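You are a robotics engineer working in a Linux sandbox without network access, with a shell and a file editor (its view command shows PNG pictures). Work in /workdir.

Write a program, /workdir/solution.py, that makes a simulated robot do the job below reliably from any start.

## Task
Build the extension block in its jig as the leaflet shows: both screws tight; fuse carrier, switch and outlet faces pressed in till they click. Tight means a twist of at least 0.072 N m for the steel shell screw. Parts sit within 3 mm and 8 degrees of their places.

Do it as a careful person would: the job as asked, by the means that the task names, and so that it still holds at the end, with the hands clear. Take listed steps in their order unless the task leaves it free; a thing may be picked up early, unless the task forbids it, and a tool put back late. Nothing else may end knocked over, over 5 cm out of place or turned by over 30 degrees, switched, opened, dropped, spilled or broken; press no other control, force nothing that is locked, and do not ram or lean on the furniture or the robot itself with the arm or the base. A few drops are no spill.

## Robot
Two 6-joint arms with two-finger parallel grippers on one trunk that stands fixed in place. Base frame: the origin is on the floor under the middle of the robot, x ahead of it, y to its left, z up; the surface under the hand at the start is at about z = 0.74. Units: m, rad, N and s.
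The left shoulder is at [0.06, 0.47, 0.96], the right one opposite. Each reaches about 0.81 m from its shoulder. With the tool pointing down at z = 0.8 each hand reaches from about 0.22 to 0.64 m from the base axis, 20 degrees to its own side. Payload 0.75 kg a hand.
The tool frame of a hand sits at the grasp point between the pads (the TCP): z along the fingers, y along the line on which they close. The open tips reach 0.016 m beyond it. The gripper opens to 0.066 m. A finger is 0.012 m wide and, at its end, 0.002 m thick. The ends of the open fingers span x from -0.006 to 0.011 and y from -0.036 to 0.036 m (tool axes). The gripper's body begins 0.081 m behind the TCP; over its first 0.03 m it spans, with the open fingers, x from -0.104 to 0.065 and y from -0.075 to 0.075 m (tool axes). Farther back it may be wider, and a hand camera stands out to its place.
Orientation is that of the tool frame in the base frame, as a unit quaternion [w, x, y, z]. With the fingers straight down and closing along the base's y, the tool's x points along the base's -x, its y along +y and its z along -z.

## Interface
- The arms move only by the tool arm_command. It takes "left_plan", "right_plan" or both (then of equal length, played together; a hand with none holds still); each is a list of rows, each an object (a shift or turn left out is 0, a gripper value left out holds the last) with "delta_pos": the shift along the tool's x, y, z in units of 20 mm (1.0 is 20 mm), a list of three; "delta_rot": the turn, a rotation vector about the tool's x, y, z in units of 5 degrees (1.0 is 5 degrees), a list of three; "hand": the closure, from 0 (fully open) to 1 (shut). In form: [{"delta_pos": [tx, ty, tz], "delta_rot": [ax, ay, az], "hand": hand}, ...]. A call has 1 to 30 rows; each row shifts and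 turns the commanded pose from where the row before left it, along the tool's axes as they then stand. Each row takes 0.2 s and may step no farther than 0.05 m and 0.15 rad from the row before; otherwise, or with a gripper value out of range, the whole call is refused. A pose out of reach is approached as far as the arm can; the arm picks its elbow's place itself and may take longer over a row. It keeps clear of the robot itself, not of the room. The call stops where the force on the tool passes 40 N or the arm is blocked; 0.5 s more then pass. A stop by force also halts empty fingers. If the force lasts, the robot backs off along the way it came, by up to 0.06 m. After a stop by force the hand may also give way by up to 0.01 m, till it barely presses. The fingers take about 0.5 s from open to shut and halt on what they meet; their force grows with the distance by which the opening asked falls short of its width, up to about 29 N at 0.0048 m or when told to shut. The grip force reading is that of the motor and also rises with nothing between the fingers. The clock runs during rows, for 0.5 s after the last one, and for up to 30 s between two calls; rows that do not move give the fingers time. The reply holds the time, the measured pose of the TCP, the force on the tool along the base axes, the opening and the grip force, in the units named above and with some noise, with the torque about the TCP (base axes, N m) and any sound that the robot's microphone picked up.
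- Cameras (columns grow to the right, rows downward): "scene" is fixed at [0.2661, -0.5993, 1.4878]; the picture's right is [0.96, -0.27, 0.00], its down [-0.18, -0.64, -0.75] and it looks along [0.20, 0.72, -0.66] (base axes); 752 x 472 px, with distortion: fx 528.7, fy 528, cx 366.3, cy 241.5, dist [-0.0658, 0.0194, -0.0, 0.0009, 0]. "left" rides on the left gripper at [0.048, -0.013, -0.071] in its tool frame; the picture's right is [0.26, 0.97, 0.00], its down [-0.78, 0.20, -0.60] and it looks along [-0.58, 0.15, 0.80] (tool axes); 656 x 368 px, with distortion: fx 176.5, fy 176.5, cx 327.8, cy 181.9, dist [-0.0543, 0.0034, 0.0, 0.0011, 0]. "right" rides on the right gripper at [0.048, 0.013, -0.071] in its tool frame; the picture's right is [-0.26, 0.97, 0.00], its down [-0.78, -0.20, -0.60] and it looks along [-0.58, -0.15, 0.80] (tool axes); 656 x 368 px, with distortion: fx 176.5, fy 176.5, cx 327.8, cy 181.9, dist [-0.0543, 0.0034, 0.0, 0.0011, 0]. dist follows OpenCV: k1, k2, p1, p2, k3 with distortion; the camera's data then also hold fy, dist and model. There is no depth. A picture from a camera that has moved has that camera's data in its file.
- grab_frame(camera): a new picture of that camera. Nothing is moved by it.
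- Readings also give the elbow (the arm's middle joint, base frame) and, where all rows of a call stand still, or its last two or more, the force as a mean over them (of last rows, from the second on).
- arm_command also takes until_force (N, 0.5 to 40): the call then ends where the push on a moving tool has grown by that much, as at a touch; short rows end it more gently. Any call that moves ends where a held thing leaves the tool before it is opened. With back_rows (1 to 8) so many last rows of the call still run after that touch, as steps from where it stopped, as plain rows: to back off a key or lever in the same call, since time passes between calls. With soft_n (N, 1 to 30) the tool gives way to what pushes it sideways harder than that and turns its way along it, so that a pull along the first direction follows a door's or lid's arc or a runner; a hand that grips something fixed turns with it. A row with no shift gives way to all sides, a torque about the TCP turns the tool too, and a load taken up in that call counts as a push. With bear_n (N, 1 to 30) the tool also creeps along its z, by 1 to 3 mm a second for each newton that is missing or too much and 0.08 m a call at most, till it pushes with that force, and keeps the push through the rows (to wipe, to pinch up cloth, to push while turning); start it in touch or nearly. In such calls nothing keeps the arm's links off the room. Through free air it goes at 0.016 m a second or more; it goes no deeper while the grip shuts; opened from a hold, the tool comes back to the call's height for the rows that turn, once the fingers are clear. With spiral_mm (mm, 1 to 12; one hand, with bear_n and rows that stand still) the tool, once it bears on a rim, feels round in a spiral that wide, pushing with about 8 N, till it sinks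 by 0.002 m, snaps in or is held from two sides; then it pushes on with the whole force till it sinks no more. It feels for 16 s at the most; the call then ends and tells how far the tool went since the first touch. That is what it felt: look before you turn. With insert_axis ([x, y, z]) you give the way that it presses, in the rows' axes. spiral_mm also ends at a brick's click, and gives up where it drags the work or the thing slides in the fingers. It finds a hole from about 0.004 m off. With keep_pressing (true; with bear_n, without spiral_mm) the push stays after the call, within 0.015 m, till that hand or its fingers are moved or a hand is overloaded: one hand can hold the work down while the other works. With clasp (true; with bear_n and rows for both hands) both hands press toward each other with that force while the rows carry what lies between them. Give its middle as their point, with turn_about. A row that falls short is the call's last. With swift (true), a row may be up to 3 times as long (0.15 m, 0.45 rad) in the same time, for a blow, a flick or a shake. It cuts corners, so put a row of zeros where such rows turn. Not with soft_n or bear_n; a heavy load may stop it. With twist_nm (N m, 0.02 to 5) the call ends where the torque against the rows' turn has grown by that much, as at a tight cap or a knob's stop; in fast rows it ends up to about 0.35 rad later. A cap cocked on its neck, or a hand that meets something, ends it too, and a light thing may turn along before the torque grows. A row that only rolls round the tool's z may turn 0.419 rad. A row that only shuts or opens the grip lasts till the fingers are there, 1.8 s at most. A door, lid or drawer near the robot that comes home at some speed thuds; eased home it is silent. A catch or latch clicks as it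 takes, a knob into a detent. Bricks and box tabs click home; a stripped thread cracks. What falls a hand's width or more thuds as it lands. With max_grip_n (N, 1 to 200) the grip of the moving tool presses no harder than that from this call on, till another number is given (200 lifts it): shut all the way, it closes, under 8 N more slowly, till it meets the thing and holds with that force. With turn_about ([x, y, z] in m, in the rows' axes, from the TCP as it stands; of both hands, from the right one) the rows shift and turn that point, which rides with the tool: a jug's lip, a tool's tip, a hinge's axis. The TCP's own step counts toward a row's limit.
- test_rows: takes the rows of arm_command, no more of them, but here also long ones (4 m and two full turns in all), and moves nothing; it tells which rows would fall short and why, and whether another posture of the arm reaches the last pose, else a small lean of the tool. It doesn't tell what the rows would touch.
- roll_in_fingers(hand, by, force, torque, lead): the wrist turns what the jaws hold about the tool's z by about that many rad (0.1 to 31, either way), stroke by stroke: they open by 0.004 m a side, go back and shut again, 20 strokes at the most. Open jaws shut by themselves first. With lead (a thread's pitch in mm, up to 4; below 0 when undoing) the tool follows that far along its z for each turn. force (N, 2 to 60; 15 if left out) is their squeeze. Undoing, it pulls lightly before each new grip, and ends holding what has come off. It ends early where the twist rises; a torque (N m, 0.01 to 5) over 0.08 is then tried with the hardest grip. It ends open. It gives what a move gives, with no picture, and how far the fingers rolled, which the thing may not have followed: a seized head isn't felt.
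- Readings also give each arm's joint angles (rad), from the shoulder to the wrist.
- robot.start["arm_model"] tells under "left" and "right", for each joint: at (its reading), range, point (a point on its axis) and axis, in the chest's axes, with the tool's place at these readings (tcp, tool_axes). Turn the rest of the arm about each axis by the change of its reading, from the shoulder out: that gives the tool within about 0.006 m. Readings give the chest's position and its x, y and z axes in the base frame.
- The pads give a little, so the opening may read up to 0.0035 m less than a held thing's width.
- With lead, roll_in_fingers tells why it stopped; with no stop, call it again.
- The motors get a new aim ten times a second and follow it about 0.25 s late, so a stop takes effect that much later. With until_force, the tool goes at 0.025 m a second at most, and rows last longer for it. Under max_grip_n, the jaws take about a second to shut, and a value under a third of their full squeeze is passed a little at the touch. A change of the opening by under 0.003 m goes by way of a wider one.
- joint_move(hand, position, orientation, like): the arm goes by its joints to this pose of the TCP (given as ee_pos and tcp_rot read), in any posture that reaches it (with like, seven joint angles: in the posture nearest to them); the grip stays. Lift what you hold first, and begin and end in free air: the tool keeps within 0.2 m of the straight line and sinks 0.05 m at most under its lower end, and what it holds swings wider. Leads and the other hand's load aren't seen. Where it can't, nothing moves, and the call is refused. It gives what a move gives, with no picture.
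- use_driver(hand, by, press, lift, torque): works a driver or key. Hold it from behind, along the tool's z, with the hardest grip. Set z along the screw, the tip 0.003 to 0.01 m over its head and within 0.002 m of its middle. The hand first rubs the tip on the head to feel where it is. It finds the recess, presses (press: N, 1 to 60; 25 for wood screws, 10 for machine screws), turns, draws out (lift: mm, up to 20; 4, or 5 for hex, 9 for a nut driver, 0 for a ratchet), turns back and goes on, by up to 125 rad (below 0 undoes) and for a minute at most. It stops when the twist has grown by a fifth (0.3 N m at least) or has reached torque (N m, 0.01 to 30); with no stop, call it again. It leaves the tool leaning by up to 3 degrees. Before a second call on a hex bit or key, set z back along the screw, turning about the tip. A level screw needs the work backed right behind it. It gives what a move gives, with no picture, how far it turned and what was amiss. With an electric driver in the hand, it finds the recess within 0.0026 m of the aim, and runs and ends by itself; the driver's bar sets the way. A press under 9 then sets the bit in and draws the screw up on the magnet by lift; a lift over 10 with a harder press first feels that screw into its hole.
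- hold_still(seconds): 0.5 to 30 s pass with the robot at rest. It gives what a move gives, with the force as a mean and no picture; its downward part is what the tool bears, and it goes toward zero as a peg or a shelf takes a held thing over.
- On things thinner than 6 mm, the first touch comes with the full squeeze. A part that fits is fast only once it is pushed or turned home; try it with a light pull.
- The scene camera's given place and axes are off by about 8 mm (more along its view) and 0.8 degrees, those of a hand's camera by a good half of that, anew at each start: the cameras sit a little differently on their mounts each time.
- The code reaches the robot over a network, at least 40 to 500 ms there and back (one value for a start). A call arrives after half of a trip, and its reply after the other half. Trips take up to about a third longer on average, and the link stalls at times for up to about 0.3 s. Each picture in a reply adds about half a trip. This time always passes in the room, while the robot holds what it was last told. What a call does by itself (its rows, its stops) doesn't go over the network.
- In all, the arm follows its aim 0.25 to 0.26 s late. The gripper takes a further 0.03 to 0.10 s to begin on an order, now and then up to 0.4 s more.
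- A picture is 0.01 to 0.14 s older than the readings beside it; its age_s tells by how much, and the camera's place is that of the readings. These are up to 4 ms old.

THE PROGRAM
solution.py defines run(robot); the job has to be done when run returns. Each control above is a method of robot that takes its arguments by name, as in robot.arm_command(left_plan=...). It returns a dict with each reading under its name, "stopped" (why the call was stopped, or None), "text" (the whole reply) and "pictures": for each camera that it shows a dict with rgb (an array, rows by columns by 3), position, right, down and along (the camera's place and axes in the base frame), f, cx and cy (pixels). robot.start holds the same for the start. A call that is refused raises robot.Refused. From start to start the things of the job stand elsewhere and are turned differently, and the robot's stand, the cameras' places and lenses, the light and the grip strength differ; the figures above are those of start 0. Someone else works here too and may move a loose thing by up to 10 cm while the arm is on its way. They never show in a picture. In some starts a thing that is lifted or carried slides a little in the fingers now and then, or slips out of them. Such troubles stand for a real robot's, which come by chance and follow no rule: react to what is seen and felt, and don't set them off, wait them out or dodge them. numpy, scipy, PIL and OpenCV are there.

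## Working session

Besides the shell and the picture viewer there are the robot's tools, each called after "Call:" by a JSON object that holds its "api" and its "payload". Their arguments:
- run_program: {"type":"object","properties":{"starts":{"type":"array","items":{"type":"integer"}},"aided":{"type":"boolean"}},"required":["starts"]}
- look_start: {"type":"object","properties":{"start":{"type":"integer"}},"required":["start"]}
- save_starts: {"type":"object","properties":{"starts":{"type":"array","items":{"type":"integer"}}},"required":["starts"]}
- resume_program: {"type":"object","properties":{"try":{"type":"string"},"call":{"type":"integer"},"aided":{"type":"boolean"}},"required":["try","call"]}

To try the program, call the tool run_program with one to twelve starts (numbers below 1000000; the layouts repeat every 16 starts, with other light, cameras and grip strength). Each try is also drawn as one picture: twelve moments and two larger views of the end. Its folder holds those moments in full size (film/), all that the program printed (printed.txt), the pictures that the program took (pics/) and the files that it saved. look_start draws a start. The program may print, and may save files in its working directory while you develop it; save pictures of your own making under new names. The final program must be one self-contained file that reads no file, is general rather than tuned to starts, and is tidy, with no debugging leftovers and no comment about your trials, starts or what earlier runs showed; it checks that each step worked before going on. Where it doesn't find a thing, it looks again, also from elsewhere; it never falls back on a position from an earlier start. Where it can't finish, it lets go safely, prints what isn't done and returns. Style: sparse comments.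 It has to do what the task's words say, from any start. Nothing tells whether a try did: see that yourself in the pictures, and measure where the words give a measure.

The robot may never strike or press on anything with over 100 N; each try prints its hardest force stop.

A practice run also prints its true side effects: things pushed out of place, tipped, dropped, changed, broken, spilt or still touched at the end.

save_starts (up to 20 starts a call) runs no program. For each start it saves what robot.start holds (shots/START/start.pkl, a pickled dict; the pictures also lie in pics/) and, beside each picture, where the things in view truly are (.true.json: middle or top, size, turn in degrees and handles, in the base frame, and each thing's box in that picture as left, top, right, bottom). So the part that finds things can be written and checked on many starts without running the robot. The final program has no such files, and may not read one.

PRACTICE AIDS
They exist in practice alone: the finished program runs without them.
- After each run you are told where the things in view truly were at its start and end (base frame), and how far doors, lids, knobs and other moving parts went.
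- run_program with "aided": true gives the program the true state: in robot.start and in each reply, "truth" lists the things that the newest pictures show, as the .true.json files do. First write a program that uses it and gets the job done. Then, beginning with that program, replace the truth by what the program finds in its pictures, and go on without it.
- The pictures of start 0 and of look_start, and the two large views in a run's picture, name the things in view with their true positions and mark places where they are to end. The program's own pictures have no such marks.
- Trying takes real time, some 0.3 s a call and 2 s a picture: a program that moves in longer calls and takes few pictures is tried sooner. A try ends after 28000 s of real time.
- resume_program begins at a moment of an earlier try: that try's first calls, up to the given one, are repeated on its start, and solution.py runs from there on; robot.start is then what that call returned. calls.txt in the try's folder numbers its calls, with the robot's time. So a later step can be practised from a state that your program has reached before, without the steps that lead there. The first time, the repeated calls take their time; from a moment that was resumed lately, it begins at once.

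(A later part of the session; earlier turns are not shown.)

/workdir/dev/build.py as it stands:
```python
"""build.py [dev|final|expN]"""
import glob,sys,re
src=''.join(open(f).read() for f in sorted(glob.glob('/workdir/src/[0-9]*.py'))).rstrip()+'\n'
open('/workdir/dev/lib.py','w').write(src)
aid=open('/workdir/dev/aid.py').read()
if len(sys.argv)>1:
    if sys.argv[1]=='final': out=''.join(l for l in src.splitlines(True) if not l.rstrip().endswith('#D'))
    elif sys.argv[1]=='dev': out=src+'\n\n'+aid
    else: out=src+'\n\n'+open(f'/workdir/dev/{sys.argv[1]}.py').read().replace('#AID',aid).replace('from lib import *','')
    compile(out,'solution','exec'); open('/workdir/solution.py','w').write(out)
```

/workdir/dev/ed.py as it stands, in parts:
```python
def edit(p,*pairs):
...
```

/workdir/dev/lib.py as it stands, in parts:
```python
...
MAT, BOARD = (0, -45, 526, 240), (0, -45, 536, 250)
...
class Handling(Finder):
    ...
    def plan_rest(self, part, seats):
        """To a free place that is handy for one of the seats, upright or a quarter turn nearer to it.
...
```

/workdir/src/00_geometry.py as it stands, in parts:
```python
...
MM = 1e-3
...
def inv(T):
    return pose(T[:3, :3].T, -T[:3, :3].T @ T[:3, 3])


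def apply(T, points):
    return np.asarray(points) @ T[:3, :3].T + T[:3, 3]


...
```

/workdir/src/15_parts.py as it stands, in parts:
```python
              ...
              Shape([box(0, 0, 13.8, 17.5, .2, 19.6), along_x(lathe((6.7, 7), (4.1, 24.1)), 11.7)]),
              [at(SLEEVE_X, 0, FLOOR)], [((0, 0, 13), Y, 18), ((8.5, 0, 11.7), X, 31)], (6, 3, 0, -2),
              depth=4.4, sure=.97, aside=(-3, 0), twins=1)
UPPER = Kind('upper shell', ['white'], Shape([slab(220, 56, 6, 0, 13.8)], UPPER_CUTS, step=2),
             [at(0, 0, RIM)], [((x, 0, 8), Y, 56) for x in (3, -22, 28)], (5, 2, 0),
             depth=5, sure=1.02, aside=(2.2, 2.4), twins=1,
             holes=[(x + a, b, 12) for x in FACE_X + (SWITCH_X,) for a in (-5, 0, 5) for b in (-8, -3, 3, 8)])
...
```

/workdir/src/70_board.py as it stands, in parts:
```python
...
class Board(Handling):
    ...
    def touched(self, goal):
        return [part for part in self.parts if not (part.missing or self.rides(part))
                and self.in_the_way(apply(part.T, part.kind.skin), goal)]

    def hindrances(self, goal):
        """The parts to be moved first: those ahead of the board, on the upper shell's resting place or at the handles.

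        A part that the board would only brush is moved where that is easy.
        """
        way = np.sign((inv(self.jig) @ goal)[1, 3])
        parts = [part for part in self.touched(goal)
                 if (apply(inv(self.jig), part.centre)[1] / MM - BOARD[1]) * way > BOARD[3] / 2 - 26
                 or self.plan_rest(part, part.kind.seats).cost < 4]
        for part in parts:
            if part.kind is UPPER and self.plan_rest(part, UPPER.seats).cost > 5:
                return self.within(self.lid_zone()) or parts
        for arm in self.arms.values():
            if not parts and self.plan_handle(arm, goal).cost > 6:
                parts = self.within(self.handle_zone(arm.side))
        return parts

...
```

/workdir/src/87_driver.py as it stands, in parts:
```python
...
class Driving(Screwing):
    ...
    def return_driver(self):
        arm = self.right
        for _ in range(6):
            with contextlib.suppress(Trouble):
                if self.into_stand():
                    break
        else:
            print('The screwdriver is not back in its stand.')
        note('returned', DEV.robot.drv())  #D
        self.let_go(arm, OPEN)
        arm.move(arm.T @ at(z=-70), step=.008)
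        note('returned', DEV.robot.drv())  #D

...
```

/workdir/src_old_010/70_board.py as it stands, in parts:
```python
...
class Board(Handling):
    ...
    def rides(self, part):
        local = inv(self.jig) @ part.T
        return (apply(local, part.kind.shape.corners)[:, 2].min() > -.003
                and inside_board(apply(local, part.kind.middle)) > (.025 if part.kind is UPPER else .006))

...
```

```bash
cd /workdir; for s in 18 27 30 26; do echo == $s; grep -E "review outlet|refit outlet|find outlet|TROUBLE the (outlet|planned)" runs/030_start$s/log.txt | tail -n 11 | cut -c1-150; done; awk -F'[][ ]' '$2>=1078 && $2<=1094' runs/030_start26/log.txt | cut -c1-150; awk -F'[][ ]' '$2>=490 && $2<=660' runs/030_start27/log.txt | grep -vE "  look|lower|peck" | cut -c1-160 | head -50
```

```text
== 18
[214 448s c38] review outlet face 0.77 err [-0. -0.  0.] tilt 0/0 yaw -26/154.0
[214 448s c38] review outlet face 0.84 err [-0. -1. -0.] tilt 0/0 yaw 92/-87.0
[214 448s c38] review outlet face 0.74 err [-1. -2. -0.] tilt 0/0 yaw -90/90.0
[885 1688s c59]   refit outlet face 1.31 0.55 0.91 [-1.   1.5  0.7 -0.1 -1.5  7.4] err [2. 2. 0.] tilt 0/0 yaw 92/-87.0
[912 1743s c60]   refit outlet face 1.3 0.55 0.9 [-2.4  2.3  0.7 -0.2 -1.2 -1.1] err [ 0. -0.  1.] tilt 0/0 yaw -90/90.0
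[951 1796s c61]   refit outlet face 0.63 0.14 0.53 [  8.7  -3.7  -0.   -0.4  -0.4 224.9] err [ 2. -1.  5.] tilt 0/34 yaw -13/170.0
[951 1796s c61] TROUBLE the outlet face is not where it was
[958 1813s c62]   find outlet face (1.0, 0.37, 0.87) err [-1.  1. -0.] tilt 33/34 yaw -10/170.0
[964 1827s c64]   find outlet face (0.91, 0.3, 0.84) err [-0.  3.  4.] tilt 43/34 yaw -12/170.0
[975 1858s c69]   refit outlet face 0.95 0.36 0.81 [ -0.5  -2.3   0.5  -5.2  31.5 -15.4] err [-0.  0.  4.] tilt 45/34 yaw -13/170.0
[1001 1896s c70]   refit outlet face 1.33 0.57 0.92 [ 1.1 -4.8  0.3  0.2 -1.3  4.1] err [-0.  1.  0.] tilt 0/0 yaw -90/90.0
== 27
[168 341s c42]   refit outlet face 1.25 0.54 0.84 [ 0.8 -1.4 -0.  -0.4  0.5 15. ] err [ 1. -1. -0.] tilt 0/0 yaw 148/-33.0
[231 447s c44] review outlet face 0.75 err [ 1. -2. -0.] tilt 0/0 yaw -90/-90.0
[231 447s c44] review outlet face 0.77 err [-1. -2. -0.] tilt 0/0 yaw 90/-90.0
[231 447s c44] review outlet face 0.73 err [ 1. -1.  0.] tilt 7/8 yaw 16/-164.0
[1281 2446s c97]   refit outlet face 1.34 0.6 0.89 [1.4 2.3 0.3 0.2 1.2 7.8] err [ 1. -0.  0.] tilt 0/0 yaw -90/-90.0
[1310 2494s c98]   refit outlet face 1.35 0.6 0.9 [  6.4   0.2   0.5  -0.4  -1.7 -27. ] err [-3. -1.  0.] tilt 0/0 yaw 89/-91.0
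[1314 2497s c98]   refit outlet face 1.36 0.61 0.91 [ 0.   0.1  0.2 -0.1 -1.1  3.8] err [-3. -1.  1.] tilt 0/0 yaw 90/-91.0
[1344 2552s c99]   refit outlet face 0.33 0.12 0.28 [   5.6   11.2   -0.1  -12.2    0.6 -199.4] err [ -5. -13.  10.] tilt 8/8 yaw 5/119.0
[1344 2552s c99] TROUBLE the outlet face is not where it was
[1351 2565s c100]   find outlet face (1.24, 0.52, 0.85) err [2. 0. 2.] tilt 0/8 yaw 119/119.0
[1355 2571s c100]   refit outlet face 1.34 0.63 0.84 [-0.4  0.  -0.4 -0.3  0.7 -6.4] err [1. 0. 1.] tilt 0/8 yaw 119/119.0
== 30
[879 1827s c57]   refit outlet face 1.51 0.76 0.91 [ 2.3 -0.1 -0.6  2.1  0.8  0. ] err [4. 2. 0.] tilt 0/0 yaw 101/101.0
[908 1884s c57]   refit outlet face 1.5 0.75 0.9 [  3.5  -2.    0.5   0.7   0.2 -29.1] err [-0. -1.  0.] tilt 0/0 yaw -2/-2.0
[948 1954s c58]   refit outlet face 0.99 0.38 0.71 [   6.1   -2.4   -0.1    2.5   -1.8 -156.1] err [ 1. -2.  3.] tilt 0/30 yaw -134/59.0
[952 1958s c58]   refit outlet face 0.97 0.39 0.66 [ 1.4  0.4 -0.   1.9 -1.7 14.4] err [ 2. -1.  3.] tilt 0/30 yaw -133/59.0
[952 1958s c58] TROUBLE the planned grip does not suit the outlet face
[958 1973s c59]   refit outlet face 0.59 0.15 0.47 [ -1.4  -2.8   0.    0.4  -0.4 182.6] err [ 1. -4.  3.] tilt 0/30 yaw -122/59.0
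[958 1973s c59] TROUBLE the outlet face is not where it was
[967 2000s c60]   find outlet face (0.98, 0.42, 0.78) err [-1. -0.  5.] tilt 37/30 yaw 58/59.0
[973 2014s c62]   find outlet face (1.06, 0.46, 0.83) err [-1.  1.  1.] tilt 28/30 yaw 57/59.0
[977 2025s c62]   refit outlet face 1.18 0.55 0.87 [ -0.9  -3.1  -1.1 -50.1  71.4  17.6] err [-1. -1.  0.] tilt 32/30 yaw 59/59.0
[1002 2068s c63]   refit outlet face 1.54 0.79 0.91 [ 0.3 -0.7 -0.   1.   0.  11.5] err [ 0. -1. -0.] tilt 0/0 yaw -89/-89.0
== 26
[1017 2186s c75]   refit outlet face 1.45 0.71 0.88 [  1.3  -1.5  -0.2  -1.4  -0.1 -29.1] err [ 4.  2. -0.] tilt 0/0 yaw -93/-91.0
[1045 2239s c75]   refit outlet face 1.5 0.75 0.89 [  3.9  -0.4   0.2  -2.6  -0.4 -26.8] err [ 2. -0.  0.] tilt 0/0 yaw 88/-91.0
[1073 2301s c77]   refit outlet face 0.93 0.35 0.8 [  -9.6    1.6    0.2  -16.8 -138.8 -128.4] err [-1. -1. 11.] tilt 35/0 yaw 82/82.0
[1077 2306s c78]   refit outlet face 0.91 0.35 0.77 [  0.5   0.6  -0.3 -15.6 -86.8   9.4] err [-1. -1. 11.] tilt 30/0 yaw 83/82.0
[1077 2306s c78] TROUBLE the planned grip does not suit the outlet face
[1083 2322s c78]   refit outlet face 0.84 0.32 0.72 [ -6.8  -0.8  -0.3 -16.9 -29.6 -20.3] err [-8. -1. 11.] tilt 28/0 yaw 82/82.0
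[1087 2326s c78]   refit outlet face 0.86 0.34 0.72 [  0.5   0.   -1.  -12.1 -39.8  -6.5] err [-8. -1. 10.] tilt 26/0 yaw 81/82.0
[1093 2336s c78] TROUBLE the outlet face is not held as it should be
[1103 2356s c79]   find outlet face (1.16, 0.48, 0.81) err [-0. -3.  0.] tilt 0/0 yaw 69/70.0
[1107 2365s c79]   refit outlet face 1.38 0.66 0.85 [ 1.2 -0.1  0.1 -1.3 -2.1 -0.4] err [ 1. -3.  0.] tilt 0/0 yaw 69/70.0
[1133 2411s c80]   refit outlet face 1.51 0.76 0.9 [ 0.7 -1.9  0.   0.4  0.2 -0. ] err [-1. -0. -0.] tilt 0/0 yaw -90/-90.0
[1078 2308s c78] plan outlet face inf
[1078 2308s c78]   rest 1.58 0.0
[1078 2308s c78] pick outlet face left cost 1.58 0.38 tilt 15.22 q [-0.482  1.08   0.77   0.098  1.041 -0.407]
[1083 2322s c78]    look 0 0 [ 0. -0.  0.  0.  0.  0.]
[1083 2322s c78]   refit outlet face 0.84 0.32 0.72 [ -6.8  -0.8  -0.3 -16.9 -29.6 -20.3] err [-8. -1. 11.] tilt 28/0 yaw 82/82.0
[1087 2326s c78]    look 0 0 [ 0. -0.  0.  0.  0.  0.]
[1087 2326s c78]   refit outlet face 0.86 0.34 0.72 [  0.5   0.   -1.  -12.1 -39.8  -6.5] err [-8. -1. 10.] tilt 26/0 yaw 81/82.0
[1089 2329s c78]    lower [ 0.4  0.3 -1. ]
[1090 2331s c78]    lower [ 0.3 -1.4  1.7]
[1091 2332s c78]    lower [1.8 0.  2.2]
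[1092 2334s c78]   at [-2.5  0.4 -3.5 -2.1 17.8 -3.7]
[1093 2336s c78]   width 0.0 [-2.1  3.9 -3.8  3.5 25.7  0.8]
[1093 2336s c78] TROUBLE the outlet face is not held as it should be
[491 898s c54]    felt [-1.2 -2.9 -0.9 -0.1]
[491 898s c54] set down cord sleeve [141.4  45.   -0.2] [-0.3 -0.6 -2.  -0.2  2.   2.1] 90
[494 903s c54]    err [-0.  0.  1.] tilt 0/90 yaw -90/-91.0
[494 903s c54] plan cord sleeve 0.61
[494 903s c54] pick cord sleeve right cost 0.61 0.36 tilt 0.0 q [ 0.754  0.889  1.119  0.     1.134 -0.806]
[499 912s c55]   refit cord sleeve 1.04 0.39 0.75 [-0.5 -0.6 -0.2 -0.1 -0.1 18.9] err [-1. -0.  0.] tilt 0/90 yaw -89/-91.0
[503 918s c55]   at [ 0.4 -0.4  0.   0.9 -1.2 -3.6]
[504 920s c55]   width 19.2 [-0.4 -1.4 -1.4 -3.2  3.2 -6.4]
[509 925s c55] CHECKPOINT carried
[517 938s c55]    felt [-0.3 -0.  -0.1]
[517 938s c55]    landed [-2.0, 0.5, 0.5, -0.2] true z 0 c [-2, -1, 0] t 90
[518 938s c55]   held cord sleeve 0.77 [ 1.1 -0.3  1.   0.   3.2 -0.1] err [ 0. -1.  0.] tilt 3/90 yaw -90/-89.0
[518 938s c55]   seats [-0. -0.] at [0.1, -0.7, -0.3, -0.4] true z 0 c [-2, -1, 0] t 90
[536 980s c55]    felt [-1.6 -0.1 -0. ]
[536 980s c55]    landed [-4.6, 0.1, -0.1, 0.1] true z 0 c [-6, 0, 0] t 89
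[537 980s c55]   held cord sleeve 0.7 [ 0.   0.1  0.  -0.   0.3 -0. ] err [ 1. -1.  0.] tilt 2/89 yaw -90/-89.0
[537 980s c55]   seats [0. 0.] at [-4.7, 0.8, -0.1, 0.4] true z 0 c [-6, 0, 0] t 89
[557 1028s c56]    felt [-0.1 -0.   0. ]
[557 1028s c56]    landed [-2.3, 1.0, -0.5, -0.3] true z 0 c [-4, -1, 0] t 90
[558 1028s c56]   held cord sleeve 0.76 [ 0.5 -0.1 -0.6  0.   0.3  0. ] err [ 1. -2.  0.] tilt 2/90 yaw -90/-90.0
[558 1028s c56]   seats [-0.1 -0. ] at [-1.8, 0.4, 0.1, -0.4] true z 0 c [-4, -1, 0] t 90
[576 1077s c56] TROUBLE the cord sleeve does not go in
[589 1090s c56]    felt [-1.7 -2.  -0.2 -0.1]
[589 1090s c56] set down cord sleeve [141.4  45.   -0.2] [ 0.6  0.7 -0.3  4.2 -6.8 -5. ] 90
[592 1095s c56]    err [-0. -2.  1.] tilt 0/90 yaw -90/-90.0
[592 1095s c56] plan cord sleeve 0.61
[592 1095s c56] pick cord sleeve right cost 0.61 0.36 tilt 0.0 q [ 0.755  0.896  1.106  0.     1.14  -0.805]
[596 1098s c56]   refit cord sleeve 1.09 0.44 0.76 [-0.8  1.5 -0.2 -0.7 -0.1 34.8] err [-1. -1.  1.] tilt 0/90 yaw -88/-90.0
[600 1104s c56]   at [-0.2  0.4 -0.5 -0.2  3.6 -2. ]
[601 1105s c56]   width 19.4 [-0.   0.5 -0.8 -0.2  3.6 -2. ]
[601 1105s c56] TROUBLE the cord sleeve is not held as it should be
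[604 1108s c56]    felt [-0.6 -0.  -0. ]
[613 1126s c59]   find cord sleeve (1.12, 0.52, 0.82) err [-0.  1. -0.] tilt 90/90 yaw -90/-89.0
[613 1126s c59] plan cord sleeve inf
[613 1126s c60]   rest 5.48 inf
[613 1126s c60] pick cord sleeve right cost 5.48 0.0 tilt 0.35 q [ 0.739  0.899  1.126 -0.005  1.121  0.751]
[617 1135s c60]   refit cord sleeve 1.18 0.51 0.82 [-0.1 -0.  -0.  -0.9 -0.4  7.4] err [-0.  1. -0.] tilt 90/90 yaw -90/-89.0
[622 1141s c60]   at [-0.1 -0.5 -0.5  0.7  1.3 -1.4]
[623 1143s c60]   width 30.0 [-1.3 -1.6 -0.9 -3.1  7.5 -5.4]
[635 1159s c60]    felt [-2.1 -0.5 -0. ]
[635 1159s c60] set down cord sleeve [140.184  53.695   8.792] [ 0.6  0.3 -0.2 -2.4 -8.2  2.5] 90
[638 1164s c60]    err [-0.  0. -0.] tilt 90/90 yaw 179/180.0
[638 1164s c60] plan cord sleeve inf
[638 1164s c60]   rest 2.9 0.61
[638 1164s c60] pick cord sleeve right cost 2.9 1.4 tilt 44.98 q [0.486 0.77  1.67  1.261 0.709 1.065]
[642 1169s c60]   refit cord sleeve 1.07 0.49 0.69 [  1.    0.3  -0.1  -0.2   0.4 -22.5] err [ 0.  1. -0.] tilt 90/90 yaw 178/180.0
[646 1174s c60]   at [-0.1 -0.6  0.4 -2.6 -1.5 -0.4]
[647 1176s c60]   width 30.1 [  2.6  -0.3   0.8  -0.4  -9.3 -11.5]
```

```bash
cd /workdir/dev; for s in 16 18 19 21 25 26 30 33; do grep -A14 "pick cord sleeve" ../runs/030_start$s/log.txt | grep -o "width [0-9.]*" | tr '\n' ' '; done; echo; PYTHONPATH=. python3 - <<'E'
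from ed import edit
edit('15_parts.py',("[((0, 0, 13), Y, 18), ((8.5","[((0, 0, 13), Y, 17), ((8.5"))
edit('87_driver.py',("for _ in range(6):\n            with contextlib.suppress(Trouble):\n                if self.into_stand","for _ in range(10):\n            with contextlib.suppress(Trouble):\n                if self.into_stand"))
edit('70_board.py',
 (("        A part that the board would only brush","        for part in parts:\n            if part.kind is UPPER and self.plan_rest"),'''        A part that the board would only brush, or that might drop off its rear edge, is moved where that is easy.
        """
        way = np.sign((inv(self.jig) @ goal)[1, 3])
        ahead = {part: (apply(inv(self.jig), part.centre)[1] / MM - BOARD[1]) * way for part in self.parts}
        rear = [part for part in self.parts if self.rides(part) and not part.missing and ahead[part] < 15 - BOARD[3] / 2]
        parts = [part for part in self.touched(goal) + rear
                 if ahead[part] > BOARD[3] / 2 - 26 or self.plan_rest(part, part.kind.seats).cost < 4]
'''))
E
python3 build.py dev; sh dryall.sh 1 2 10 11 14 9; for l in 1 2 10 11 14 9; do echo L$l $(sed '/CHECKPOINT near/q' /tmp/dry$l/log.txt | grep -E "\] pick" | sed -E 's/.*pick (.*) cost ([0-9.]+).*/\1:\2;/'); done
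```

```text
width 16.6 width 16.7 width 29.9 width 16.7 width 17.0 width 16.4 width 16.9 width 17.1 width 29.5 width 16.6 width 29.7 width 16.7 width 16.7 
1 cpu 29 time 1726 calls 995 pics 133 L1 shifts 4  costs screw:3.93 
2 cpu 33 time 1766 calls 1013 pics 131 L2 shifts 5  costs 
10 cpu 34 time 1936 calls 1114 pics 153 L10 shifts 8  costs cord sleeve:3.45 outlet face:3.18 fuse carrier:7.32 
11 cpu 39 time 1915 calls 1108 pics 143 L11 shifts 9  costs cord sleeve:7.38 cord sleeve:4.02 
14 cpu 28 time 1752 calls 991 pics 130 L14 shifts 4  costs 
9 cpu 35 time 1781 calls 1006 pics 134 L9 shifts 4  costs screw:3.93 screw:5.18 screw:3.52 
L1 outlet face left:0.26; outlet face left:0.32; outlet face left:0.58; screw right:0.74;
L2 outlet face left:0.12; outlet face left:2.57; cord sleeve right:0.5; screw left:0.27; screw right:2.52;
L10 switch right:0.51; cord sleeve right:3.45; screw left:0.23; upper shell left:1.24; outlet face left:3.18; outlet face left:0.61; outlet face left:1.62;
L11 outlet face left:0.25; fuse carrier right:0.4; screw left:0.27; upper shell left:0.04; outlet face left:0.4; switch right:0.65; screw right:1.03;
L14 outlet face left:0.32; outlet face left:2.56; switch right:0.51; cord sleeve right:1.2;
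L9 outlet face left:0.23; outlet face left:0.58; switch left:0.34;
```

```bash
cd /workdir; ls -la solution.py; ls runs | tail -5; free -m; wc -l src/*.py
```

```text
-rw-r--r-- 1 agent agent 147465 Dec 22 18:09 solution.py
030_start27
030_start30
030_start33
030_start38
030_start45
               total        used        free      shared  buff/cache   available
Mem:            3984         371        3499          13         368        3612
Swap:              0           0           0
   166 src/00_geometry.py
   156 src/10_shapes.py
   105 src/15_parts.py
   217 src/20_vision.py
    74 src/30_room.py
   277 src/40_arm.py
   210 src/50_survey.py
   394 src/55_finding.py
   326 src/60_handling.py
   135 src/70_board.py
   311 src/80_assembly.py
   117 src/85_screws.py
   246 src/87_driver.py
    56 src/90_job.py
  2790 total
```

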